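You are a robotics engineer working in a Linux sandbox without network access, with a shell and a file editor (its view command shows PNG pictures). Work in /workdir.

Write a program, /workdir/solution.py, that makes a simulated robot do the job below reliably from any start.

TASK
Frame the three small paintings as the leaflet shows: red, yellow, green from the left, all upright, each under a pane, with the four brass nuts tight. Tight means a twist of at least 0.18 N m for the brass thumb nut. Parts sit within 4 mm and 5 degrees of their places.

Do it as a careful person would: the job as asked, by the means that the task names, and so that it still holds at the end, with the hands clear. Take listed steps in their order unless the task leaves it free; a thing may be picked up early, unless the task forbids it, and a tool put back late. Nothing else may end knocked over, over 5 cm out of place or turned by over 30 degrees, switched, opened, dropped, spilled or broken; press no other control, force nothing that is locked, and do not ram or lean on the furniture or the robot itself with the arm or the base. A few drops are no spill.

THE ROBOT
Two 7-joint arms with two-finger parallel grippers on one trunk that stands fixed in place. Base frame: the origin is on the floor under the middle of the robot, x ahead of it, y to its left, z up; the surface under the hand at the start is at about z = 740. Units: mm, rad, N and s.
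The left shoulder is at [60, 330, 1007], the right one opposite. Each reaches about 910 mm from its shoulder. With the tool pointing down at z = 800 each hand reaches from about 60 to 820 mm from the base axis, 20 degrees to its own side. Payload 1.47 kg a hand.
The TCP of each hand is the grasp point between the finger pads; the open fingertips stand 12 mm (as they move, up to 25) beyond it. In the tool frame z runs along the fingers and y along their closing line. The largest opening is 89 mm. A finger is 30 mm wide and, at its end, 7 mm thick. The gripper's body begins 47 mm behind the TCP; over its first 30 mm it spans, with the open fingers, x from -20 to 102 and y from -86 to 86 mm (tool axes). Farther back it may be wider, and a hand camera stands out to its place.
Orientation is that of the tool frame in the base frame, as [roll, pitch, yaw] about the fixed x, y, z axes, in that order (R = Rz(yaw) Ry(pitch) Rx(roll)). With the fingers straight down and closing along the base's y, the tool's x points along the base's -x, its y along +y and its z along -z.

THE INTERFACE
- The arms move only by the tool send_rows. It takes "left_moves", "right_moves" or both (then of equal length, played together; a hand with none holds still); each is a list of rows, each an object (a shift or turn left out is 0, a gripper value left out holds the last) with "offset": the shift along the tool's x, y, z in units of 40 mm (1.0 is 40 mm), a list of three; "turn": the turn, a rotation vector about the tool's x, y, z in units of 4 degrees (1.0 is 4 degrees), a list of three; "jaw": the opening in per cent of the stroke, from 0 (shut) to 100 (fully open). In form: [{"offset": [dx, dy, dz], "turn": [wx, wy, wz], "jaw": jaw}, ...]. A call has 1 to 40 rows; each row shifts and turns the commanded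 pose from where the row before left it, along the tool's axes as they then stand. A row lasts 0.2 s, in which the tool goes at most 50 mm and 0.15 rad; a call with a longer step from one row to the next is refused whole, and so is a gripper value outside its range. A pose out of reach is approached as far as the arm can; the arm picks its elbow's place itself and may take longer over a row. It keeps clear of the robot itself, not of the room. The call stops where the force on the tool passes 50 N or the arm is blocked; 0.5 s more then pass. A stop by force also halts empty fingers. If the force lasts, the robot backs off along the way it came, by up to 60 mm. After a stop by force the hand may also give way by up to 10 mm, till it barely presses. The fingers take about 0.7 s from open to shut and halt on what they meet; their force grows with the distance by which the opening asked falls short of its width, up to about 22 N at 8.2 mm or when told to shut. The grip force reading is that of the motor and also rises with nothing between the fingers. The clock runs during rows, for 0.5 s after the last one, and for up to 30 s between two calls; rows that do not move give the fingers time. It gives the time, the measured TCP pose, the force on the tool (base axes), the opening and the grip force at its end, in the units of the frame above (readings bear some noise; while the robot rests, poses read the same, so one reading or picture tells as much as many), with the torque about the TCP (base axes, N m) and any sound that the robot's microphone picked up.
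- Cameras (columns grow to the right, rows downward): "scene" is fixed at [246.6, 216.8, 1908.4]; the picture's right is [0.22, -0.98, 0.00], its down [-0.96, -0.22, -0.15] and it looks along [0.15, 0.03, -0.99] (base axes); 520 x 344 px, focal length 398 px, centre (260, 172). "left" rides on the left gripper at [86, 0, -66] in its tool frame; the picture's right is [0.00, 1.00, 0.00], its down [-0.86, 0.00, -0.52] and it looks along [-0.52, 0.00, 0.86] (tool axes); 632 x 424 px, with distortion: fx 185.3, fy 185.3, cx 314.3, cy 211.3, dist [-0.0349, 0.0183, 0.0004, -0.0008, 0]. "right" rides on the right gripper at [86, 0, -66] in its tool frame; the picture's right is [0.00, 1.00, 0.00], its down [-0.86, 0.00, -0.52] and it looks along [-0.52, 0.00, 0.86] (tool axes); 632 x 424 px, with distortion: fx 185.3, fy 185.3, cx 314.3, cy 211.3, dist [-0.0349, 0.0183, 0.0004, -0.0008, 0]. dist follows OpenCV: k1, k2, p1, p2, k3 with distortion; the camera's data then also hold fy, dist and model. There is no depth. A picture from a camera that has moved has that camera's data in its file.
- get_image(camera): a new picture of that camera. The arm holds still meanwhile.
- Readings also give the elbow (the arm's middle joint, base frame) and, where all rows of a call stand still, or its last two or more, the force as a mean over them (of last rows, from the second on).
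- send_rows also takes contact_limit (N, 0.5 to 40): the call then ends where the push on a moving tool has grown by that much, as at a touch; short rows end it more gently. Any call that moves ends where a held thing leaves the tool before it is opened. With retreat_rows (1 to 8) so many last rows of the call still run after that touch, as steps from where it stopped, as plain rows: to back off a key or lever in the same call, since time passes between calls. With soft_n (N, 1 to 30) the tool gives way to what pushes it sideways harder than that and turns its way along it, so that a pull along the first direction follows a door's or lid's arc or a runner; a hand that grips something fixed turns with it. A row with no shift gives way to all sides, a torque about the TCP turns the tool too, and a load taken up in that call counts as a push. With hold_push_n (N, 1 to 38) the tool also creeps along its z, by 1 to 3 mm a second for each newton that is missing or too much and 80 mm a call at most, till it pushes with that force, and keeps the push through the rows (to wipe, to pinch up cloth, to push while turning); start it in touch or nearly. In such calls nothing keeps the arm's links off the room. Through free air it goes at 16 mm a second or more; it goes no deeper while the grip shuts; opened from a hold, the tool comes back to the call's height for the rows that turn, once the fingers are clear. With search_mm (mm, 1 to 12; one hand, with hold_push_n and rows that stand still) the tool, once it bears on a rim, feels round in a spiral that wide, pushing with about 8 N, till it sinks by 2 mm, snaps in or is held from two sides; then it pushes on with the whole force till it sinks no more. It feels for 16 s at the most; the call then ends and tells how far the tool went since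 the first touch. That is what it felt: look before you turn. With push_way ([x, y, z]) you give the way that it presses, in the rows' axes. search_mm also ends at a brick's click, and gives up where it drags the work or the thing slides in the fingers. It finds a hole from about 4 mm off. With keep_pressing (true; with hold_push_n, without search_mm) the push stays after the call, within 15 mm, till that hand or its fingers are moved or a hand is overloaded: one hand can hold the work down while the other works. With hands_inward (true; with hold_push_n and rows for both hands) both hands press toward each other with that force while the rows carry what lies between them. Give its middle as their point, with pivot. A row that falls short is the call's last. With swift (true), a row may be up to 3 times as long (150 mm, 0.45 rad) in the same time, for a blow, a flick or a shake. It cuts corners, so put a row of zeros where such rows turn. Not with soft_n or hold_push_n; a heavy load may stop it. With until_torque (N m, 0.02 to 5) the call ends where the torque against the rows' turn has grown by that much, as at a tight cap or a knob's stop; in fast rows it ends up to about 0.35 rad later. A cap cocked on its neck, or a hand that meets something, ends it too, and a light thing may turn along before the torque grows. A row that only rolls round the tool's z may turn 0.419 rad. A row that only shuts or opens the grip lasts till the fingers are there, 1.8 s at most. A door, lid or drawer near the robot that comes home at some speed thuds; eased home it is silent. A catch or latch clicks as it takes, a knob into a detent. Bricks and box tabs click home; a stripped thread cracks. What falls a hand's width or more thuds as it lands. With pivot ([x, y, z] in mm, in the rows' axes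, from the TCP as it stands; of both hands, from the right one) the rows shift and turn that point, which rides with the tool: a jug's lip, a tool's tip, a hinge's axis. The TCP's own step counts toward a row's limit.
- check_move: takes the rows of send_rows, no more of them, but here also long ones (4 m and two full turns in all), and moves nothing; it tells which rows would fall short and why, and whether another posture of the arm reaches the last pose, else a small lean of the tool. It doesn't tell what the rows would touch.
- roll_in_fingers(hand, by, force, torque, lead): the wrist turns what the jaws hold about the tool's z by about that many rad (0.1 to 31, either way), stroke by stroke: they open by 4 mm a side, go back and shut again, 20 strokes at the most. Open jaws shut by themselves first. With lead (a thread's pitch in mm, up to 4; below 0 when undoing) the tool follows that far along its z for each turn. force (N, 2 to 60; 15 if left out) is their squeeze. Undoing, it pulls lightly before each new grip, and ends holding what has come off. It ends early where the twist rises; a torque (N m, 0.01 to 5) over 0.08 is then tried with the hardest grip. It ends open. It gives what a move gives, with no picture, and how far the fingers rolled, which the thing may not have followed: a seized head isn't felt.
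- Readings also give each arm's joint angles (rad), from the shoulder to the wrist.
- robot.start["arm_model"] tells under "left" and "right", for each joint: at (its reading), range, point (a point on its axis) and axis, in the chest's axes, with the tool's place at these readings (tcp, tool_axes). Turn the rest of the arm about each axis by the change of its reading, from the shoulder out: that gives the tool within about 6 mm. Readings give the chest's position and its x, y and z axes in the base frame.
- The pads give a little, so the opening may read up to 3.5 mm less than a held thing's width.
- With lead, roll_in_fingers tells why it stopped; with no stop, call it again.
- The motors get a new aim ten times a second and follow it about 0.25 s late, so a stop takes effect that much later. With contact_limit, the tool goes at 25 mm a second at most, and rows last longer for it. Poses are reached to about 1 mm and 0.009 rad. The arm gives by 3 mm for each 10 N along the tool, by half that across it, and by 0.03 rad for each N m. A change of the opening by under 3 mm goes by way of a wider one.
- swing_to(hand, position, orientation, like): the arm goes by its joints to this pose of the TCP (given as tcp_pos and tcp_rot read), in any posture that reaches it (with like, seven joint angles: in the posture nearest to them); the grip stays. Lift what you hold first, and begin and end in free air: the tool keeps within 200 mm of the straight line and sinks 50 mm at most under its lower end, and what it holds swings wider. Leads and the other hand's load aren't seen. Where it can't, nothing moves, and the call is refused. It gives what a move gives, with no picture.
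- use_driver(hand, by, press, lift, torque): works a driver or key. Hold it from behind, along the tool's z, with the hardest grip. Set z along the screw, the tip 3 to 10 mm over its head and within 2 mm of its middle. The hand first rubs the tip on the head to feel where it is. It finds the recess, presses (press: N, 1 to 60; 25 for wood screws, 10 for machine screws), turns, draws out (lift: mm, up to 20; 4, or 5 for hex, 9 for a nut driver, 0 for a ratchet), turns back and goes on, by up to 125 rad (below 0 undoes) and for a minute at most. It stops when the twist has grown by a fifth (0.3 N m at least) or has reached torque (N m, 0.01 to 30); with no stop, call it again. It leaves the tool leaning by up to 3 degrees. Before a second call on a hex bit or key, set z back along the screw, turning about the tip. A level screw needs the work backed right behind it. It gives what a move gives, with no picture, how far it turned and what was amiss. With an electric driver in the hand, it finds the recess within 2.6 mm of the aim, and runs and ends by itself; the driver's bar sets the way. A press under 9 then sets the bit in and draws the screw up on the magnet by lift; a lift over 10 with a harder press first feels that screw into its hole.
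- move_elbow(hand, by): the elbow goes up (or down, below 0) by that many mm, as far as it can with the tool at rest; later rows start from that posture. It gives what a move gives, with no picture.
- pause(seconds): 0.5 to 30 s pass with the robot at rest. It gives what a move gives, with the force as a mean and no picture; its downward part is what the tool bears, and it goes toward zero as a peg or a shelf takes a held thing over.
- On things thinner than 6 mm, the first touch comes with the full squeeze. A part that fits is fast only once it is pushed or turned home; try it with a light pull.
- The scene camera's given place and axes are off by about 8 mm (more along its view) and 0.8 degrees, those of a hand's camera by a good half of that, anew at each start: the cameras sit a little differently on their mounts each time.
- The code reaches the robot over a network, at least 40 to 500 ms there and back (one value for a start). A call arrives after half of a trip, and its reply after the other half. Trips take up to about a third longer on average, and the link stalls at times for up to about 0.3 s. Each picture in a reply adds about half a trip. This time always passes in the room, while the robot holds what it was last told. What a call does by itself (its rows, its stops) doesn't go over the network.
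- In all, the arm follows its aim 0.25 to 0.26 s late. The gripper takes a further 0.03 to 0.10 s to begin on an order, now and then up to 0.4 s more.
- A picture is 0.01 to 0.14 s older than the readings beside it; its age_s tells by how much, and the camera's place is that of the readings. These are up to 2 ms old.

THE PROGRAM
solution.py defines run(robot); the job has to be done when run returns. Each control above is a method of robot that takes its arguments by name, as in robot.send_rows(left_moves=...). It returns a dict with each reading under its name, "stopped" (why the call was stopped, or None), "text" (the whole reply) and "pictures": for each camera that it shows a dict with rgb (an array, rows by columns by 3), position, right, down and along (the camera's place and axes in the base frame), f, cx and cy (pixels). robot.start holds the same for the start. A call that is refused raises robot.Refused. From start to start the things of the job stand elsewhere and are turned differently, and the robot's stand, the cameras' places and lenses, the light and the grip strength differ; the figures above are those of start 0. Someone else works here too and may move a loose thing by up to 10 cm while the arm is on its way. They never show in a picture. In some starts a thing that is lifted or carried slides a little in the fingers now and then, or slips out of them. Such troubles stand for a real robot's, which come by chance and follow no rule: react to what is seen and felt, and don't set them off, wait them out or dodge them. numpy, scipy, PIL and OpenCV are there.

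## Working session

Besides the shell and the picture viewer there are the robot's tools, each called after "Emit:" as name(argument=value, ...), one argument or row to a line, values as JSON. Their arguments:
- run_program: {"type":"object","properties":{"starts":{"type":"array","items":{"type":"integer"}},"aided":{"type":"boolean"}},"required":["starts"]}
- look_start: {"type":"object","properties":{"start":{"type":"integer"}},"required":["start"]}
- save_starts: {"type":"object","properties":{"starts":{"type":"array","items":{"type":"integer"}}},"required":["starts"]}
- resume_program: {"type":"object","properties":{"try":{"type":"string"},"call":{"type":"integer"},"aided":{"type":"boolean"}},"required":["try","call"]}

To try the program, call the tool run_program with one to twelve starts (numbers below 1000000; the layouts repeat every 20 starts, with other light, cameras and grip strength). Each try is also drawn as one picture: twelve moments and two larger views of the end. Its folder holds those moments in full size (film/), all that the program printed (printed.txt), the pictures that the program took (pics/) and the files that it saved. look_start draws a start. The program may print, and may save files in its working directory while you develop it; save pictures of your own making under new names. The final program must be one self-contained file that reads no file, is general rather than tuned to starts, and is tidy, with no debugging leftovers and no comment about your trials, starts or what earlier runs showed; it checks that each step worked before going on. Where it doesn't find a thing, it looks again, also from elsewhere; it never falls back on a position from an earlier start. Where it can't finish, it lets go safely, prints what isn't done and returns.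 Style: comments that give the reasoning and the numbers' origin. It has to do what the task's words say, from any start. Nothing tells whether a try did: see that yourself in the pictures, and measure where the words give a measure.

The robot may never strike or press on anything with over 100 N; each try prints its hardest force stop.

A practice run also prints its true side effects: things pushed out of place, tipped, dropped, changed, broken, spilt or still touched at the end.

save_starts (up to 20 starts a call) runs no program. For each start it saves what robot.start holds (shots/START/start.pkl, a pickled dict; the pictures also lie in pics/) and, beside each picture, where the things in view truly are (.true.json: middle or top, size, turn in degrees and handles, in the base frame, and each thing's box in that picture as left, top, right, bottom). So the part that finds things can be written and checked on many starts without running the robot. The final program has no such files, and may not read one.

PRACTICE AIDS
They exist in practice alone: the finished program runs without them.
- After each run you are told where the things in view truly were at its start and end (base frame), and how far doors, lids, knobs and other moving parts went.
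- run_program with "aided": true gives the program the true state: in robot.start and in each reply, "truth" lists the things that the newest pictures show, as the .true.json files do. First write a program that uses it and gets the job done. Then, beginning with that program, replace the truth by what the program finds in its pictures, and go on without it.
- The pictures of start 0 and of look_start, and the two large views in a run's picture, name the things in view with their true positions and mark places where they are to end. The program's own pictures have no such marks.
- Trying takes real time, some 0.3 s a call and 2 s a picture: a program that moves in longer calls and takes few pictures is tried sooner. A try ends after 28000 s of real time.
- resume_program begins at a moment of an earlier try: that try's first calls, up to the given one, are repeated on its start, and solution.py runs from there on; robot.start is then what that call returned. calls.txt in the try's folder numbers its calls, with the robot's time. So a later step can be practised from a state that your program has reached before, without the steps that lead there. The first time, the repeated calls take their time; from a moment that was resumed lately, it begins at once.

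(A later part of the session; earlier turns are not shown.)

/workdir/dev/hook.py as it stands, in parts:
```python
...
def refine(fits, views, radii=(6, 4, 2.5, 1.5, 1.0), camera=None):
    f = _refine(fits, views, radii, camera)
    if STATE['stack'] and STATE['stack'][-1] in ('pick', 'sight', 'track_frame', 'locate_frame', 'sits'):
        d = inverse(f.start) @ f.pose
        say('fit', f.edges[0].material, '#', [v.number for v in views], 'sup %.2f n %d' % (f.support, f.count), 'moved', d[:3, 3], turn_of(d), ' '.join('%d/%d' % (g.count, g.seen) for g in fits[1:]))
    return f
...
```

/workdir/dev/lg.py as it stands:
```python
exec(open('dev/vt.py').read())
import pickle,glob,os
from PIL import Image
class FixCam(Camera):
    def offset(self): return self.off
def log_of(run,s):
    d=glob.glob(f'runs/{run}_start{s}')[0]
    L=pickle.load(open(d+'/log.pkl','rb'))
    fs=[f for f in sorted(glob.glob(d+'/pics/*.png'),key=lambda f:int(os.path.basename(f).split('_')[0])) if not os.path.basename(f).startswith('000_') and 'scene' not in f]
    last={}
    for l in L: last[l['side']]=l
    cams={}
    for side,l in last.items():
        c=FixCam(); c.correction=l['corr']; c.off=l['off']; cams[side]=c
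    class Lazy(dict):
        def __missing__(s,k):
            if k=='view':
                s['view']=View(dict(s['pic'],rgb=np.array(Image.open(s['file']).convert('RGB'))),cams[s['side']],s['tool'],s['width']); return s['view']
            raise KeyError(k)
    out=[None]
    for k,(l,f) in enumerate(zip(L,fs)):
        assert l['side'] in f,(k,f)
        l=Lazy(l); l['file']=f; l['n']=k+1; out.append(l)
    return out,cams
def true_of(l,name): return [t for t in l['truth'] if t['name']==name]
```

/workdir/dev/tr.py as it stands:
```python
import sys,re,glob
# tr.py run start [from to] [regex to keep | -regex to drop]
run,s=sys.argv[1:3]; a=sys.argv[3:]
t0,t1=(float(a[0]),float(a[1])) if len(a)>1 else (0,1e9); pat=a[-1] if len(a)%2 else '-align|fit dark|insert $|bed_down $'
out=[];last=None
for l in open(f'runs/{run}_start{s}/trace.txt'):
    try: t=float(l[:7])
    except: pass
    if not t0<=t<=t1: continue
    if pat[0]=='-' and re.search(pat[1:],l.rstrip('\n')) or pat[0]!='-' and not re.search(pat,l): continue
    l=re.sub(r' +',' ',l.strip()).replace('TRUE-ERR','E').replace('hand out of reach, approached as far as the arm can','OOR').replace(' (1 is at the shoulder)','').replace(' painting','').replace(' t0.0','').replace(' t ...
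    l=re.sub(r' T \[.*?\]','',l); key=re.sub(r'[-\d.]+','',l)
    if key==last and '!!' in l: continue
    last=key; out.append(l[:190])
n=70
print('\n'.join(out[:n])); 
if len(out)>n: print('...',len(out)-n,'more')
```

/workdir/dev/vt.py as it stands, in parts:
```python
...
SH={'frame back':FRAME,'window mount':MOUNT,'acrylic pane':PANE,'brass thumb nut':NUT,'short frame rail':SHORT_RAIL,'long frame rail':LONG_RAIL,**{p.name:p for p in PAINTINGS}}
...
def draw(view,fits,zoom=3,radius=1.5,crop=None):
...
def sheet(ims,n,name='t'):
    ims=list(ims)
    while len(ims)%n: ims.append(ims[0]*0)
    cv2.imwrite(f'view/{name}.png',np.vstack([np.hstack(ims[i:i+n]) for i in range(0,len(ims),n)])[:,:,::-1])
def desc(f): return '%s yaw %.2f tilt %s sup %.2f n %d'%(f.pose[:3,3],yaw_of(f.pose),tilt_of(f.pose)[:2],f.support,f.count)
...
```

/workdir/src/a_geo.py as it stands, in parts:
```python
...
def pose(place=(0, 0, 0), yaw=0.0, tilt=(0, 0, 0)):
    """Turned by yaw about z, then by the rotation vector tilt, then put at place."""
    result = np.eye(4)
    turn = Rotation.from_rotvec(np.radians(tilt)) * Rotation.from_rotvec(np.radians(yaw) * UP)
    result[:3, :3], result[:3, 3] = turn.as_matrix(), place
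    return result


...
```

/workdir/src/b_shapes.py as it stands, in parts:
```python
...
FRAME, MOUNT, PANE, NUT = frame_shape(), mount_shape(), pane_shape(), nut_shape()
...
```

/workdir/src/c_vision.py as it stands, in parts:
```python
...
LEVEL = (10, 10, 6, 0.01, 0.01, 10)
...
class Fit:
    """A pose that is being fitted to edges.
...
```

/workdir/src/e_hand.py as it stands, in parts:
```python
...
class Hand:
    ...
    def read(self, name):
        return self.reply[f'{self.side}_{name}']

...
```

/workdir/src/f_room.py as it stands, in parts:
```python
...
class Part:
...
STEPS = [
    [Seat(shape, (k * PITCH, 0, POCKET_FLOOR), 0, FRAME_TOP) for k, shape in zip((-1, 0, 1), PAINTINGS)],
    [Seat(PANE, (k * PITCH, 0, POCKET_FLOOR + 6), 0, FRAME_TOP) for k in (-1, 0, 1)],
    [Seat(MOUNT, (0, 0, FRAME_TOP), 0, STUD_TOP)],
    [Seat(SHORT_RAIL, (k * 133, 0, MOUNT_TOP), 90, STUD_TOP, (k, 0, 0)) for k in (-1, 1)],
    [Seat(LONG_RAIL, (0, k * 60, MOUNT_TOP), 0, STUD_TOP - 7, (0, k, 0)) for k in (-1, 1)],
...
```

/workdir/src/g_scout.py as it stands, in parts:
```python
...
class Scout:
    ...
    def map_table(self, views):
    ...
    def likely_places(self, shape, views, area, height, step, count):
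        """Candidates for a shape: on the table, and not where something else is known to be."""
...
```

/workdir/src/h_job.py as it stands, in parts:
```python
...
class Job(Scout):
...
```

View /workdir/view/t.png

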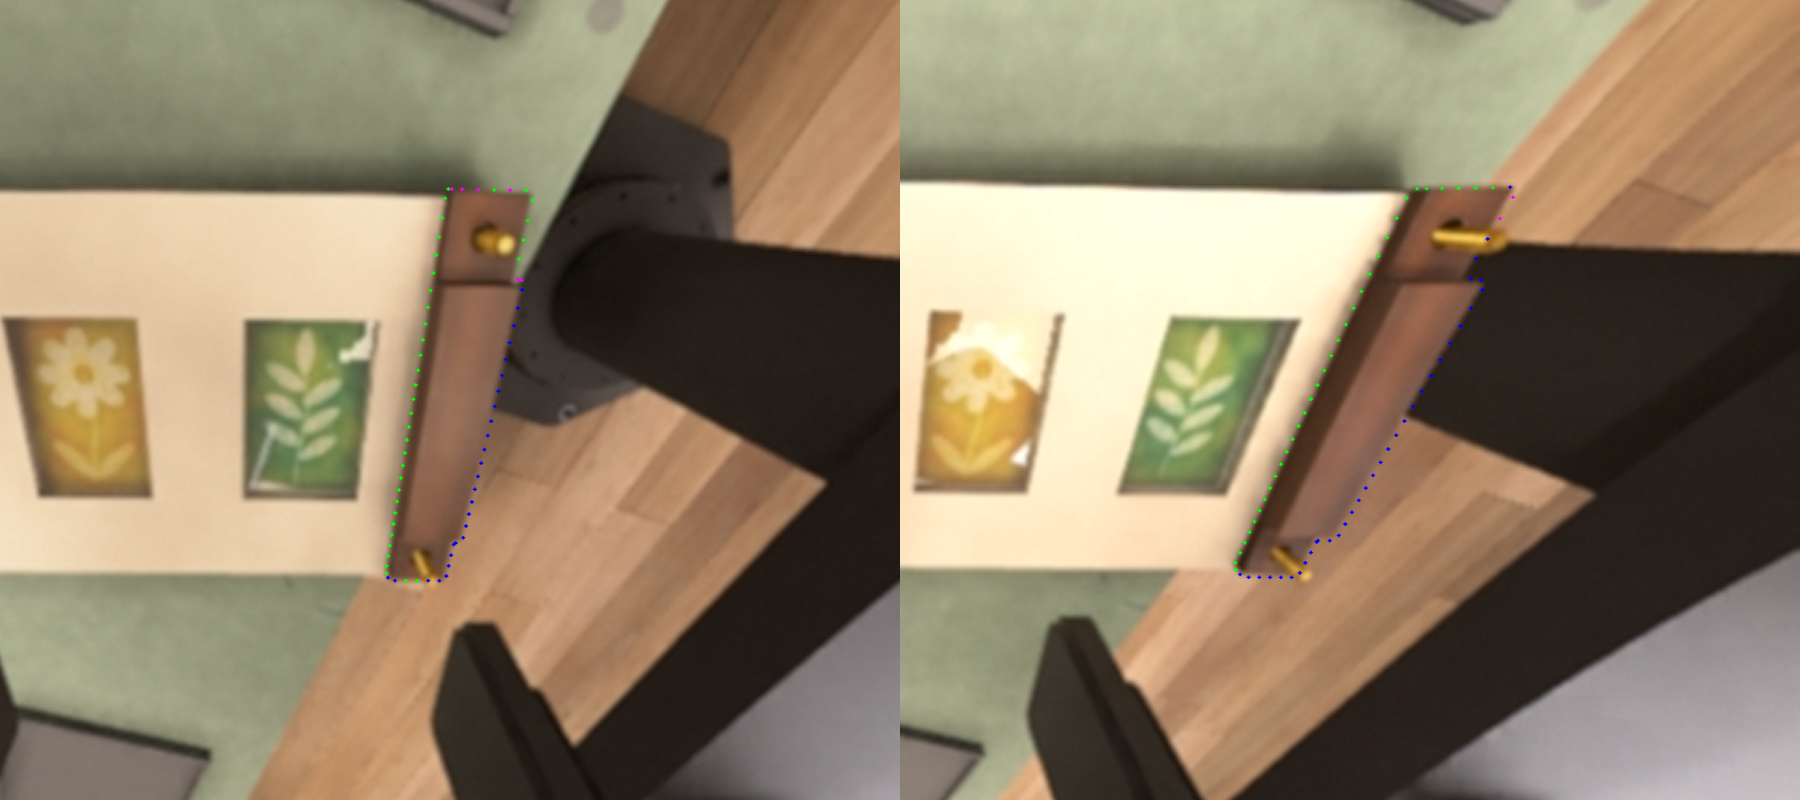

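```bash
cd /workdir; python dev/tr.py 017 11 0 3000 'fill|TROUBLE|NOT|measure|inspect|search|pick|set_down|shift' | cut -c1-150 | sed -n 22,62p
```

```text
381.1 measure # [33, 34] (465.5 157.6 753.5 y-7.0 t10.4) sup 0.16 n 21 E [-284.5 241.2 -0.5] yaw 85.0
390.1 measure # [35, 36] (421.3 203.5 765.8 y-2.5 t4.3) sup 0.22 n 27 E [-328.7 287.3 11.8] yaw 89.5
390.1 measure # [35, 36] (434.5 227.7 750.5 y8.4 t19.8) sup 0.29 n 29 E [-315.4 311. -3.6] yaw -79.6
390.1 measure # [35, 36] (426.8 156.7 746.6 y-4.9 t15.2) sup 0.22 n 29 E [-323.7 240.7 -7.4] yaw 87.1
396.7 measure # [37, 38] (430.7 232.7 753.1 y-5.8 t6.1) sup 0.23 n 30 E [-319.5 316.8 -0.9] yaw 86.2
396.7 measure # [37, 38] (430.5 164.1 752.9 y-2.4 t16.8) sup 0.15 n 17 E [-318.9 248. -1.2] yaw 89.6
396.7 measure # [37, 38] (481.3 162.8 744.6 y-12.1 t12.3) sup 0.23 n 23 E [-268.5 247.2 -9.5] yaw 79.9
396.7 inspect -> NOT FOUND
396.7 inspect right pane (414.1 -126.0 753.0 y-0.4)
414.2 measure # [39, 40] (414.0 -126.3 758.4 y3.3 t14.6) sup 0.07 n 10 E [-333.1 45.2 4.3] yaw -84.7
414.2 measure # [39, 40] (441.4 -136.4 745.1 y0.0 t3.2) sup 0.18 n 14 E [-305.7 34.6 -8.9] yaw -88.0
414.2 measure # [39, 40] (501.1 -133.5 753.0 y-0.4) sup 0.00 n 0 E [-245.9 37.5 -1. ] yaw -88.4
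420.4 measure # [41, 42] (448.5 -137.1 752.0 y-5.9 t5.6) sup 0.08 n 8 E [-298.5 33.7 -2. ] yaw 86.1
420.4 measure # [41, 42] (451.3 -136.4 759.4 y-2.5 t5.0) sup 0.10 n 12 E [-295.8 34.7 5.4] yaw 89.5
420.4 measure # [41, 42] (499.2 -136.4 746.2 y-3.6 t1.5) sup 0.04 n 4 E [-247.8 34.7 -7.8] yaw 88.4
420.4 inspect -> NOT FOUND
420.4 inspect left pane (464.1 164.0 753.0 y-0.4)
434.5 measure # [43, 44] (464.4 161.3 759.3 y1.8 t15.5) sup 0.12 n 16 E [-286. 245.6 5.2] yaw -86.2
434.5 measure # [43, 44] (464.4 161.2 759.3 y1.9 t15.4) sup 0.12 n 16 E [-285.9 245.6 5.2] yaw -86.1
434.5 measure # [43, 44] (423.8 169.8 761.6 y-5.7 t14.2) sup 0.16 n 23 E [-326.7 254.1 7.5] yaw 86.3
434.5 inspect -> NOT FOUND
444.9 inspect right pane (450.0 -134.0 753.0 y-0.4)
453.7 measure # [46, 47] (441.5 -134.2 764.2 y-11.0 t17.3) sup 0.10 n 10 E [-305.3 37.3 10.1] yaw 81.0
453.7 measure # [46, 47] (443.5 -136.9 753.5 y2.1 t1.9) sup 0.08 n 6 E [-303.5 34. -0.5] yaw -85.9
453.7 measure # [46, 47] (501.2 -135.5 753.1 y-1.5 t0.7) sup 0.13 n 16 E [-245.8 35.5 -0.9] yaw -89.5
453.7 inspect -> NOT FOUND
453.7 inspect right pane (502.0 -132.0 753.0 y-0.4)
460.1 measure # [48, 49] (500.3 -132.0 744.9 y-2.5 t3.3) sup 0.19 n 21 E [-246.9 39. -9.1] yaw 89.5
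460.1 measure # [48, 49] (501.3 -133.5 745.8 y-2.2 t2.3) sup 0.12 n 12 E [-245.7 37.6 -8.2] yaw 89.8
460.1 measure # [48, 49] (447.9 -136.5 744.9 y-2.8 t3.3) sup 0.27 n 20 E [-299. 34.6 -9.1] yaw 89.2
460.1 inspect -> NOT FOUND
469.6 inspect right pane (452.0 -108.0 753.0 y-0.4)
481.6 measure # [51, 52] (453.2 -111.3 767.9 y-1.9 t5.0) sup 0.13 n 16 E [-296.8 -27.1 13.9] yaw -89.9
481.6 measure # [51, 52] (448.0 -119.3 759.6 y-4.8 t3.2) sup 0.06 n 9 E [-298.9 51.7 5.6] yaw 87.2
481.6 measure # [51, 52] (502.8 -136.4 760.1 y-2.0 t0.3) sup 0.09 n 12 E [-244.2 34.5 6.1] yaw -90.0
481.6 inspect -> NOT FOUND
487.9 inspect right pane (748.0 -170.0 753.0 y89.2)
493.2 measure # [54, 55] (747.3 -171.4 754.3 y88.5 t0.4) sup 0.68 n 83 E [ 0.3 -0.4 0.3] yaw 0.5
493.2 fill ===== pane [-82. 0. 20.]
493.2 inspect right pane (747.3 -171.4 754.3 y88.5 t0.4)
499.1 measure # [56, 57] (747.3 -171.5 754.5 y88.5 t0.6) sup 0.64 n 78 E [ 0.3 -0.5 0.5] yaw 0.5
```

```bash
cd /workdir; python dev/tr.py 017 18 260 900 'fill|TROUBLE|NOT|measure|inspect|search|pick|set_down|shift' | cut -c1-130 | head -60
```

```text
279.8 search pane
298.2 inspect right pane (640.4 -260.3 753.0 y89.2)
303.1 measure # [27, 28] (640.1 -262.0 753.4 y90.5 t0.6) sup 0.50 n 76 E [ 0.1 0. -0.6] yaw 0.5
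303.1 fill ===== pane [ 0. 0. 20.]
303.1 inspect right pane (640.1 -262.0 753.4 y90.5 t0.6)
308.5 measure # [29, 30] (641.6 -261.6 754.2 y89.7 t1.5) sup 0.53 n 65 E [1.6 0.3 0.2] yaw -0.3
308.5 pick right cost 0.0 grip (0.0 0.0 22.8 y90.0) goal (569.3 126.9 759.9 y90.0) seat j [-0.093, 0.469, 0.347, 1.822, -0.195, 0.
351.0 search pane
364.9 inspect right pane (640.2 -88.0 753.0 y89.2)
370.0 measure # [36, 37] (640.4 -88.0 753.6 y90.4 t1.4) sup 0.63 n 86 E [ 0.4 -0. -0.4] yaw 0.4
370.0 fill ===== pane [82. 0. 20.]
370.0 inspect right pane (640.4 -88.0 753.6 y90.4 t1.4)
375.4 measure # [38, 39] (640.1 -88.0 753.3 y90.3 t1.1) sup 0.55 n 84 E [ 0. -0. -0.7] yaw 0.3
375.4 pick right cost 0.0 grip (0.0 0.0 22.8 y90.0) goal (570.6 45.1 759.8 y89.8) seat j [0.005, 0.539, 0.377, 1.721, -0.241, 0.92
412.4 search pane
424.3 inspect right pane (641.6 -174.1 753.0 y89.2)
428.9 measure # [43, 44] (640.4 -175.0 753.8 y90.4 t1.1) sup 0.49 n 74 E [ 0.3 0. -0.2] yaw 0.4
428.9 fill ===== pane [-82. 0. 20.]
428.9 inspect right pane (640.4 -175.0 753.8 y90.4 t1.1)
435.8 measure # [45, 46] (640.0 -174.8 753.5 y90.3 t0.8) sup 0.47 n 72 E [ 0. 0.1 -0.5] yaw 0.3
435.8 pick right cost 12.0 grip (0.0 0.0 22.8 y90.0) goal (432.0 16.0 740.0 y90.0) RELAY j [0.063, 0.562, 0.356, 1.684, -0.23, 0.9
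456.8 set_down (432.0 16.0 740.0 y90.0)
468.8 inspect left pane (432.5 16.4 740.8 y90.1 t0.1)
486.1 measure # [48, 49] (432.3 16.1 740.0 y90.6 t0.6) sup 0.44 n 54 E [ 0.3 0.1 -0. ] yaw 0.6
486.1 measure # [48, 49] (432.3 16.1 740.0 y-89.4 t0.6) sup 0.44 n 54 E [ 0.3 0.1 -0. ] yaw 0.6
486.1 measure # [48, 49] (435.4 -33.0 746.9 y90.4 t2.5) sup 0.24 n 24 E [ 3.4 -48.9 6.9] yaw 0.4
486.1 inspect -> NOT FOUND
486.1 search pane
521.2 inspect left pane (564.0 134.0 753.0 y89.2)
536.3 measure # [54, 55] (570.1 127.5 760.0 y90.2 t1.2) sup 0.64 n 78 E [-0.9 -0.4 0. ] yaw 0.2
536.3 measure # [54, 55] (570.1 127.5 760.0 y90.2 t1.2) sup 0.64 n 78 E [-0.9 -0.4 0. ] yaw 0.2
536.3 measure # [54, 55] (526.5 44.7 758.9 y88.8 t0.6) sup 0.27 n 34 E [-44.5 -1.3 -1.1] yaw -0.2
536.3 inspect -> NOT FOUND
548.2 inspect left pane (438.0 0.0 753.0 y-90.0)
557.6 measure # [58, 59] (441.4 5.6 756.8 y-88.9 t0.9) sup 0.23 n 23 E [ 9.4 -10.4 16.8] yaw 1.1
557.6 inspect -> NOT FOUND
566.6 inspect right pane (406.0 -210.0 753.0 y9.6)
573.5 measure # [61, 62] (419.9 -207.3 768.7 y-0.1 t26.0) sup 0.07 n 8 E [ -11.8 -222.5 28.5] yaw 89.9
573.5 inspect -> NOT FOUND
573.5 inspect right pane (402.0 -290.0 753.0 y-0.4)
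578.9 measure # [63, 64] (404.7 -290.0 745.9 y0.1 t0.7) sup 0.05 n 7 E [ -27.3 -306.1 5.9] yaw -89.9
578.9 inspect -> NOT FOUND
578.9 inspect right pane (596.0 -14.0 753.0 y89.2)
586.1 measure # [65, 66] (596.1 -9.6 762.7 y89.8 t7.2) sup 0.13 n 17 E [ 25.1 -55.8 2.6] yaw 0.8
586.1 measure # [65, 66] (602.1 -1.0 764.7 y90.2 t24.5) sup 0.22 n 26 E [ 31.1 -46.2 4.5] yaw 1.2
586.1 measure # [65, 66] (578.4 -44.1 760.8 y87.3 t2.1) sup 0.04 n 5 E [ 7.4 -90.1 0.8] yaw -1.7
586.1 inspect -> NOT FOUND
596.8 inspect left pane (408.0 610.0 753.0 y89.2)
602.2 measure # [68, 69] (403.4 608.1 760.3 y85.1 t7.9) sup 0.05 n 5 E [-167.5 480.3 0.3] yaw -4.9
602.2 inspect -> NOT FOUND
602.2 inspect left pane (414.0 560.0 753.0 y89.2)
607.4 measure # [70, 71] (418.5 578.7 759.8 y93.2 t22.4) sup 0.06 n 4 E [-152.8 451.4 -0.4] yaw 3.2
607.4 inspect -> NOT FOUND
611.6 inspect left pane (566.0 70.0 753.0 y89.2)
620.1 measure # [73, 74] (571.9 75.0 761.7 y92.8 t4.6) sup 0.39 n 39 E [ 1. 29. 1.7] yaw 3.8
620.1 measure # [73, 74] (550.5 38.6 746.2 y103.6 t27.1) sup 0.25 n 32 E [-21.3 -7. -14. ] yaw 14.6
620.1 measure # [73, 74] (568.0 128.1 759.4 y89.8 t0.9) sup 0.66 n 80 E [-3. 0. -0.6] yaw -0.2
626.2 measure # [75, 76] (559.0 39.5 747.2 y94.2 t10.2) sup 0.23 n 30 E [-12.3 -6.4 -12.9] yaw 5.2
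626.2 measure # [75, 76] (569.3 126.5 761.5 y90.0 t0.2) sup 0.84 n 83 E [-1.7 -1.5 1.5] yaw 0.0
626.2 measure # [75, 76] (568.7 178.5 763.2 y90.2 t3.6) sup 0.46 n 51 E [-2.3 50.4 3.2] yaw 0.2
```

```bash
cd /workdir; cat > dev/v1.py <<'E'
exec(open('dev/lg.py').read())
ims=[]
for s,ns,g in ((18,(45,46),pose((640,-175,754),90)),(18,(48,49),pose((432,16,740),90.5)),(11,(54,55),pose((747.3,-171.4,754),88.5))):
    L,cams=log_of('017',s); V=[L[n]['view'] for n in ns]
    f=refine([Fit(PANE.edges,g,LEVEL)],V,(2.5,1.5,1)); print(desc(f))
    ims+=[draw(v,[f],4,1.5,(640,480)) for v in V]
sheet(ims,2)
E
python dev/v1.py
```

```text
[ 640.14 -174.64  753.68] yaw 90.26 tilt [ 0. -0.] sup 0.50 n 76
[432.37  15.93 739.94] yaw 90.55 tilt [-0.  0.] sup 0.43 n 53
[ 747.4  -171.39  754.3 ] yaw 88.49 tilt [ 0. -0.] sup 0.69 n 84
```

View /workdir/view/t.png

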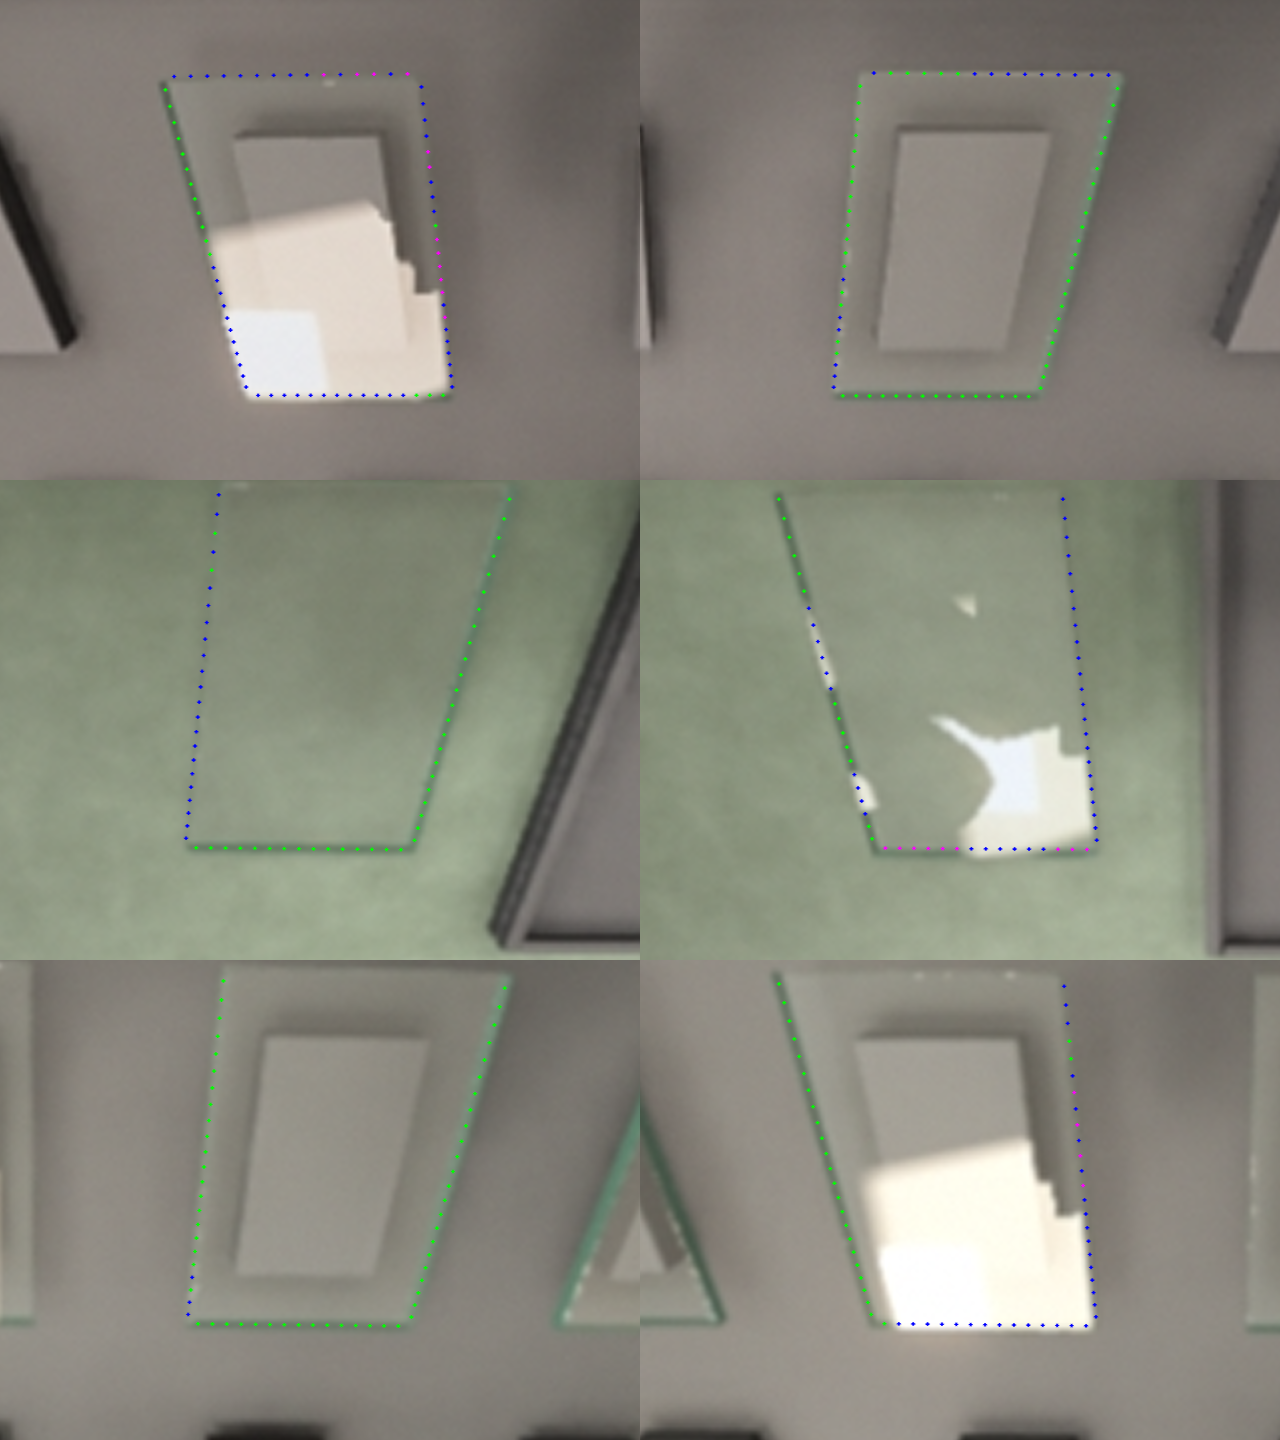

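```bash
cd /workdir; cat > dev/v4.py <<'E'
exec(open('dev/lg.py').read())
import re
class R: start={'chest position':[0,0,1007]}
run=sys.argv[1]; tr,fa=[],[]
for s in map(int,sys.argv[2:]):
    L,cams=log_of(run,s); V=[L[n]['view'] for n in (1,2,3,4)]
    j=Job(R); j.map_table(V); out=[]
    for l in L[1:]:
        if l['stack'] and l['stack'][-1]=='search' and 3<=len(l['filled'])<6:
            if len(out)>5: break
            r=j.room; r.frame=l['frame']; r.leaflet=l['leaflet']; N={sh.name:sh for sh in SH.values()}
            r.loose=[Part(N[n],p) for n,p in l['loose']]; r.filled=[st for step in STEPS for st in step if any(np.allclose(st.pose,p) for n,p in l['filled'])]
            c=l['tool'][:3,3]; T=true_of(l,'acrylic pane')
            o='#%d(%d,%d)'%(l['n'],c[0],c[1])
            for sc,w in j.likely_places(PANE,[l['view']],(c-300,c+300),757,2.,3):
                ok=T and min(np.hypot(*(w[:2,3]-t['centre'][:2])) for t in T)<12
                o+=' %s%.2f'%('T' if ok else 'f',sc); (tr if ok else fa).append(sc)
            out.append(o)
    print(s,' | '.join(out))
print(np.percentile(tr,[0,10,50]),np.percentile(fa,[50,90,100]))
E
python dev/v4.py 017 0 1 2 3 4 7 10 11 13 15 16 18
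```

```text
0 #25(494,-36) T0.83 T0.77 T0.36 | #32(595,-119) T0.76 f0.32 f0.31 | #39(593,-209) T0.73 f0.39 f0.30
1 #35(479,15) f0.17 f0.17 f0.16 | #36(400,-37) f0.17 f0.17 f0.14 | #37(618,-43) T0.73 T0.71 T0.38 | #47(629,-90) T0.68 f0.41 f0.32 | #54(687,-177) f0.38 f0.31 f0.24
2 #25(484,-84) T0.80 T0.78 f0.32 | #32(587,-265) T0.70 f0.31 f0.29 | #43(593,-85) T0.72 f0.33 f0.31
3 #32(635,-85) T0.80 T0.73 f0.36 | #39(736,-176) T0.71 f0.39 f0.31 | #46(740,-261) T0.72 f0.30 f0.28
4 #25(487,-312) T0.59 T0.50 T0.35 | #32(590,-224) T0.69 T0.38 f0.33 | #39(589,-309) T0.73 f0.32 f0.30
7 #28(532,-180) T0.56 T0.53 f0.30 | #35(642,-349) T0.69 f0.36 f0.36 | #42(638,-175) T0.71 T0.48 f0.31
10 #35(633,-188) T0.83 T0.80 f0.35 | #42(737,-363) T0.71 f0.33 f0.29 | #49(739,-188) T0.74 f0.40 f0.31
11 #32(477,28) f0.33 f0.31 f0.30 | #45(400,-40) f0.31 f0.30 f0.26 | #50(403,151) f0.32 f0.31 f0.25 | #53(621,-40) T0.49 T0.46 f0.30 | #60(735,-174) T0.64 T0.37 f0.30 | #68(480,27) f0.35 T0.34 f0.32
13 #28(585,-37) T0.81 T0.73 f0.34 | #35(691,-211) T0.78 f0.35 f0.34 | #45(586,-37) T0.78 f0.31 f0.27
15 #28(635,12) T0.80 T0.78 f0.35 | #38(636,12) T0.88 f0.32 f0.31 | #45(733,-166) T0.68 f0.30 f0.28
16 #25(425,-228) T0.70 T0.54 f0.30 | #32(522,-50) T0.80 T0.63 T0.34 | #39(529,-226) f0.37 f0.31 f0.29 | #44(620,-227) T0.39 f0.31 f0.24
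18 #26(535,-87) T0.84 T0.73 f0.33 | #35(640,-259) T0.69 f0.49 f0.43 | #42(636,-88) T0.69 T0.50 f0.33 | #50(432,14) f0.18 f0.16 f0.12 | #51(400,-40) f0.13 f0.12 f0.11 | #52(399,147) f0.29 f0.28 f0.25
[0.34 0.38 0.71] [0.31 0.36 0.49]
```

```bash
cd /workdir && wc -l src/*.py dev/*.py && cat src/h_job.py
```

```text
    86 src/a_geo.py
   163 src/b_shapes.py
   231 src/c_vision.py
   127 src/d_search.py
   194 src/e_hand.py
   259 src/f_room.py
   308 src/g_scout.py
   318 src/h_job.py
    47 dev/armlib.py
     6 dev/build.py
    21 dev/cam0.py
    29 dev/col.py
    73 dev/collect.py
     8 dev/data.py
     5 dev/ed.py
    86 dev/exp10.py
    33 dev/exp15.py
   109 dev/exp9.py
    59 dev/geo1.py
    33 dev/geo2.py
    49 dev/geo3.py
    16 dev/geo4.py
   112 dev/hook.py
    19 dev/lay.py
    25 dev/lg.py
    14 dev/t1.py
     7 dev/t2.py
    16 dev/t3.py
     7 dev/t4.py
    32 dev/t5.py
     7 dev/t6.py
    25 dev/t7.py
    23 dev/t8.py
    16 dev/t9.py
    25 dev/tile.py
    17 dev/tr.py
    20 dev/u1.py
    17 dev/u2.py
    25 dev/u3.py
    16 dev/u4.py
    24 dev/u5.py
    11 dev/u6.py
    13 dev/u7.py
    17 dev/u8.py
     7 dev/v1.py
    14 dev/v2.py
    12 dev/v3.py
    20 dev/v4.py
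    41 dev/vt.py
  2842 total
# ---------------------------------------------------------------------------
# The job
# ---------------------------------------------------------------------------

TIGHT = 0.27                 # N m: half as much again as is asked for
# Where a part is tried, in mm beside its seat, with a new look before each round.
# The arm's own scatter often does it at the second go.
ROUNDS = [[(0, 0), (0, 0)], [(0, 0), (0.7, 0), (-0.7, 0)], [(0, 0), (0, 0.7), (0, -0.7)],
          [(0.7, 0.7), (-0.7, -0.7), (0.7, -0.7), (-0.7, 0.7)]]


class Job(Scout):

    def do(self):
        self.survey()
        for step in STEPS:
            failures = 0
            while any(seat not in self.room.filled for seat in step):
                try:
                    self.make_workable()
                    self.fill(*self.choose([seat for seat in step if seat not in self.room.filled]))
                except Trouble as trouble:
                    failures += 1
                    if failures > 3 + 2 * len(step):
                        raise
                    print(f'Trying again: {trouble}.')
                    self.empty_hands()
        self.go_round_again()

    def choose(self, seats):
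        """The part and seat that are easiest to bring together."""
        room = self.room
        for shape in dict.fromkeys(seat.shape for seat in seats):
            if not any(part.shape is shape for part in room.loose):
                # A pane is hard to see from afar, but is likely to lie near where the paintings lay.
                self.search(shape, room.rests[-1].pose if room.rests else room.frame)
        pairs = [(part, seat) for seat in seats for part in room.loose if part.shape is seat.shape]
        return min(pairs, key=lambda pair: room.direct(*pair).cost)

    def fill(self, part, seat):
        """Bring the part into its seat, if need be by way of the table and the other hand."""
        room = self.room
        for _ in range(5):
            self.find_again(part, room.plan(part, seat))
            if seat.holds(room.frame, part.pose) and part.shape is not NUT:
                break
            move = room.plan(part, seat)
            if np.isinf(move.cost):
                raise Trouble(f'no hand can bring the {part.shape.name} to its place')
            self.pick(part, move)
            if move.seat is None:
                self.set_down(move.hand, move.goal)
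                continue
            self.insert(move.hand, seat, inverse(room.frame) @ move.goal)
            if part.shape is NUT:
                self.tighten(move.hand, seat)
                break
            if part.shape.holds is PLATE_HOLDS:
                self.bed_down(move.hand, seat)
                break
            if self.sits(move.hand, seat):
                break
        else:
            raise Trouble(f'the {part.shape.name} does not go into its place')
        room.loose.remove(part)
        room.filled.append(seat)

    def find_again(self, part, move):
        """A close look by the hand that is likely to take the part."""
        hand = move.hand or self.nearest_hand(part.pose)
        if not self.inspect(hand, part, part.pose @ move.grip.tool if move.hand else None):
            self.room.loose.remove(part)
            self.search(part.shape, part.pose)
            raise Trouble(f'a {part.shape.name} was not where it had been')

    # -- taking and putting down --

    def pick(self, part, move):
        hand, grip, shape = move.hand, move.grip, part.shape
        fingers = finger_points(grip.width)
        self.travel(hand, part.pose @ grip.tool @ pose((0, 0, -shape.depth - 22)), grip.width + 14)
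        fit = refine([Fit(shape.edges, part.pose, (2, 2, 0.3, 0.5, 0.5, 1))], [hand.view()], (4, 2.5, 1.5, 1.0))
        if fit.support < 0.3:
            raise Trouble(f'the {shape.name} has moved')
        part.pose = fit.pose
        goal = part.pose @ grip.tool
        hand.align(goal @ pose((0, 0, -shape.depth - 2)), fingers, 0.9, 1.0)
        short = hand.feel(goal[:3, 3] - hand.tool()[:3, 3], 4)
        if hand.reply['stopped'] and short > max(1.2, shape.depth - 5.5):
            hand.rise(15)
            raise Trouble(f'the fingers met something beside the {shape.name}')
        if shape.depth < 6:
            hand.align(goal, fingers, 1.5, 0.35, tries=5)
        hand.jaw(0)
        if abs(hand.read('width') - grip.width) > 3:
            hand.jaw(grip.width + 14)
            raise Trouble(f'the fingers did not close on the {shape.name} as they should')
        # The pads centre the part and square it up; along them it stays as it lay.
        slip = inverse(hand.tool()) @ goal
        hand.part, hand.grip_width = part, hand.read('width')
        hand.held = pose(slip[:3, 3] * (1, 0, 1), tilt=turn_of(slip) * (0, 1, 0)) @ inverse(grip.tool)
        if lean_of(part.pose) < 4 and apart(part.pose, self.room.frame) > 170:
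            self.room.rests.append(Part(shape, pose(part.pose[:3, 3], yaw_of(part.pose))))
        hand.go(pose(8 * UP) @ hand.tool(), step=4.0, rest=0)

    def set_down(self, hand, where):
        """Lower the held part until it, or a fingertip, touches."""
        goal = where @ inverse(hand.held)
        self.travel(hand, pose(20 * UP) @ goal)
        hand.align(pose(8 * UP) @ goal, finger_points(hand.grip_width), 1.5, 2.0)
        hand.feel(-16 * UP, 3)
        hand.release()

    def empty_hands(self):
        for hand in self.hands * 3:
            if hand.part:
                grip = Grip(hand.part.shape, 0, 0, 0)
                grip.tool = inverse(hand.held)
                move = self.room.by_way_of_table(hand.part, None, [Move(0, hand, grip)])
                try:
                    self.set_down(hand, move.goal if move.hand else hand.part.pose)
                except Trouble as trouble:
                    print(f'While putting a part down: {trouble}.')
        if any(hand.part for hand in self.hands):
            raise Trouble('a part cannot be put down')

    # -- seating --

    def sight(self, hand, placed):
        """One picture of the held part and the frame, from beside the seat so that the studs show."""
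        shape, room = hand.part.shape, self.room
        for _ in range(3):
            tool = room.frame @ placed @ inverse(hand.held)
            if shape.colour == 'wood':
                aside = (-10, 36 * np.sign(apply(inverse(tool), room.frame[:3, 3])[1]), 0)
            else:
                aside = (-25, 0, -40) if shape is MOUNT else (-45, 0, 0)
            view = self.look(hand, tool @ pose(aside))
            # Between the pads a part can slide along x and z and turn about y; little else.
            turn = abs(hand.held[:3, :3].T)
            belief = np.r_[turn @ (1.5, 0.3, 0.5), turn @ (0.7, 2, 0.7)]
            fit = max((refine([Fit(shape.edges, view.tool @ hand.held, belief * looseness)], [view], radii)
                       for looseness, radii in ((1, (3, 2, 1.5, 1.0)), (3, (10, 7, 4, 2.5, 1.5, 1.0)))),
                      key=lambda fit: fit.support + 0.15 * (fit.belief[0] == belief[0]))
            if fit.support > 0.4:
                hand.held = inverse(view.tool) @ fit.pose
            if self.track_frame([view], [(view.tool @ hand.held, shape.solid)]):
                return
            before = room.frame
            self.locate_frame(hand)
            if apart(before, room.frame) < 3:        # it has not moved: the close view was a poor one
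                return
        raise Trouble('the frame keeps moving')

    def insert(self, hand, seat, placed):
        """Lower the held part into the seat (placed: its pose there, in the frame's axes) and let go.

        The play is 1 mm and the arm is good to half of that, so a part that stops on a rim or a stud
        is lifted and tried again.
        """
        shape, room = seat.shape, self.room

        def height():
            return (inverse(room.frame) @ hand.tool() @ hand.held)[2, 3]

        for tries in ROUNDS:
            if tries is ROUNDS[2]:
                self.locate_frame(hand)
            self.sight(hand, placed)
            outline = corners(hand.held, shape.solid)
            tool = room.frame @ placed @ inverse(hand.held)
            if hand.stretch(tool) > REACH + 8:
                raise Trouble(f'the place of the {shape.name} is out of reach')
            # The fingers stop on the frame; a plate drops the rest of the way. A nut stays on top of its stud.
            below_tips = apply(tool, finger_points(hand.grip_width))[:, 2].min() - (room.frame @ placed)[2, 3]
            end = STUD_TOP - 1 if shape is NUT else max(placed[2, 3], FRAME_TOP - below_tips)
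            start = max(seat.entry, end) + (3 if shape.size[0] > 100 else 2)
            self.travel(hand, pose((start + 8 - placed[2, 3]) * UP) @ tool)
            for aside in tries:
                shift = np.r_[aside, start - placed[2, 3]] + 0.3 * seat.lean_to
                hand.align(room.frame @ pose(shift) @ placed @ inverse(hand.held), outline, 0.45, 1.0)
                hand.feel((end - (4 if shape is NUT else 1.5) - height()) * UP, 2.5)
                if end + 1.5 < height() < seat.entry - 5:
                    # It is on the studs, and rubs on them or on its neighbour.
                    hand.go(pose(room.frame[:3, :3] @ seat.lean_to * 0.7 + UP) @ hand.tool(), rest=0)
                    hand.feel((end - 1.5 - height()) * UP, 7)
                if shape is NUT:
                    if abs(height() - end) < 1.7 and hand.reply['stopped']:
                        return
                elif height() < end + (0.8 if shape.holds is PLATE_HOLDS else 1.7):
                    hand.release()
                    return
                hand.go(pose((start - height()) * UP) @ hand.tool(), step=8.0, rest=0)
        raise Trouble(f'the {shape.name} does not go into its place')

    def sits(self, hand, seat):
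        """Has the mount or rail gone down on all its studs? It may have swung in the fingers instead."""
        room = self.room
        views = self.look_from_both_sides(hand, FRAME, room.frame)
        belief = (2, 2, 3, 3 * (seat.shape is MOUNT) + 0.01, 3, 1)
        fit = refine([Fit(seat.shape.edges[:1], room.frame @ seat.pose, belief, room.covers())], views)
        return fit.support > 0.5 and seat.holds(room.frame, fit.pose)

    def bed_down(self, hand, seat):
        """See by touch that a plate lies flat in its pocket. One that hangs on the rim is pushed in."""
        room, shape = self.room, seat.shape
        top = room.frame @ seat.pose @ pose(shape.size[2] * UP)
        reach = hand.tool()[:3, 3] - top[:3, 3]
        tool = tool_pose(top[:3, 3] + reach * (1, 1, 0), yaw_of(hand.tool() @ DOWN))
        for attempt in range(5):
            excess = self.touch(hand, tool) - seat.pose[2, 3] - shape.size[2]
            if abs(excess + 0.4) < 1.1:          # a light plate gives by about 0.4 mm under the fingers
                return
            if excess < 0:
                raise Trouble(f'the {shape.name} is not in its pocket')
            # Fingers that shut just above the frame, down to the plate's size, centre it over the pocket.
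            width, yaws = (shape.size[1], (0, 180)) if attempt % 2 else (shape.size[0], (90, 270))
            tools = [room.frame @ tool_pose((seat.pose[0, 3], 0, FRAME_TOP + 0.5 + fingertip(width)), yaw) for yaw in yaws]
            squeeze = hand.within_reach(min(tools, key=lambda tool: room.pose_cost(hand, tool, width)))
            self.travel(hand, pose(14 * UP) @ squeeze, width + 12)
            hand.align(pose(5 * UP) @ squeeze, finger_points(width), 0.5, 1.5)
            if hand.feel(squeeze[:3, 3] - hand.tool()[:3, 3], 3) < 1.5:
                hand.jaw(width - 1)
                hand.jaw(width + 12)
        raise Trouble(f'the {shape.name} does not lie flat in its pocket')

    def tighten(self, hand, seat):
        """Run the nut between the fingers down its stud, 7 turns of 1 mm pitch, and feel that it is down."""
        room, grip = self.room, inverse(self.room.frame) @ hand.tool()
        if hand.part:
            hand.part.pose, hand.part = hand.tool() @ hand.held, None
        for _ in range(3):
            for _ in range(4):           # a call turns it for a minute, which is about three turns
                hand.reply = self.robot.roll_in_fingers(hand=hand.side, by=25.0, lead=1.0, torque=TIGHT)
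                if hand.reply['stopped']:
                    break
            tight = 'torque asked for' in (hand.reply['stopped'] or '')
            top = tool_pose(seat.pose[:3, 3] + NUT.size[2] * UP, yaw_of(grip @ DOWN))
            excess = self.touch(hand, room.frame @ top, headroom=12) - top[2, 3]
            if excess < -3:
                raise Trouble('the nut is not on its stud')
            if tight and excess < 1.8:
                return
            self.reach_round_nut(hand, pose(excess * UP) @ top)
            if tight:                    # it has bound on its way down: a turn back frees it
                hand.reply = self.robot.roll_in_fingers(hand=hand.side, by=-min(6.3, 6.3 * (6 - excess)), lead=-1.0)
        raise Trouble('the nut does not run down its stud')

    def reach_round_nut(self, hand, top):
        """Open fingers round a nut on its stud; top is the tool's pose on the nut's top, in the frame's axes."""
        width = NUT.size[0]
        goal = self.room.frame @ pose((fingertip(width) - NUT.depth) * UP) @ top
        self.travel(hand, pose((NUT.depth + 12) * UP) @ goal, width + 14)
        hand.align(pose((NUT.depth + 2) * UP) @ goal, finger_points(width), 0.9, 1.0)
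        hand.feel(goal[:3, 3] - hand.tool()[:3, 3], 4)
        hand.align(goal, finger_points(width), 0.6, 1.0)

    def go_round_again(self):
        """The stack settles as its four corners are drawn down, so each nut is tried once more."""
        room = self.room
        self.locate_frame(self.nearest_hand(room.frame))
        for seat in STEPS[-1]:
            move = cheapest(room.seat_costs(seat, room.frame))
            tool = inverse(room.frame) @ move.goal @ move.grip.tool
            self.reach_round_nut(move.hand, tool_pose(seat.pose[:3, 3] + NUT.size[2] * UP, yaw_of(tool @ DOWN)))
            self.tighten(move.hand, seat)

    # -- moving the frame --

    def make_workable(self):
        """If a stud is out of both hands' reach, or too near the leaflet, slide the frame a little."""
        room = self.room
        if room.workable(room.frame):
            return
        shift, swept, blocking = room.frame_shift()
        for part in blocking:
            self.find_again(part, Move(np.inf))
            move = room.by_way_of_table(part, None, keep_free=widened(swept[:, :2], 10))
            if np.isinf(move.cost):
                raise Trouble(f'there is no other place for the {part.shape.name} that lies before the frame')
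            self.pick(part, move)
            self.set_down(move.hand, move.goal)
        hand = self.nearest_hand(room.frame)
        aim = room.frame[:3, 3] + shift
        self.locate_frame(hand)
        body = Part(FRAME, room.frame)
        grip = min(grips_of(FRAME), key=lambda grip: sum(
            room.pose_cost(hand, pose(by) @ room.frame @ grip.tool, grip.width) for by in (0 * shift, shift)) + grip.cost)
        goal = body.pose @ grip.tool
        self.travel(hand, pose(25 * UP) @ goal, grip.width + 14)
        hand.align(pose((FRAME.depth + 2) * UP) @ goal, finger_points(grip.width), 1.2, 1.0)
        if hand.feel(goal[:3, 3] - hand.tool()[:3, 3], 4) > FRAME.depth - 3.2:
            raise Trouble('the fingers found no hold on the frame')
        hand.jaw(0)
        before = hand.tool()
        hand.feel((aim - room.frame[:3, 3]) * (1, 1, 0), 15)
        room.frame = pose((hand.tool() - before)[:3, 3] * (1, 1, 0)) @ room.frame
        hand.jaw(grip.width + 14)
        self.locate_frame(hand)

    def finish(self):
        self.empty_hands()
        for hand in self.hands:
            self.park(hand)


def run(robot):
    job = Job(robot)
    try:
        job.do()
        print('The three paintings are framed and the four nuts are tight.')
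    except (Trouble, robot.Refused) as trouble:
        missing = [seat.shape.name for step in STEPS for seat in step if seat not in job.room.filled]
        print(f'Stopped: {trouble}. Not in place: {", ".join(missing)}.')
    try:
        job.finish()
    except (Trouble, robot.Refused) as trouble:
        print(f'The hands are not clear of the work: {trouble}.')
```

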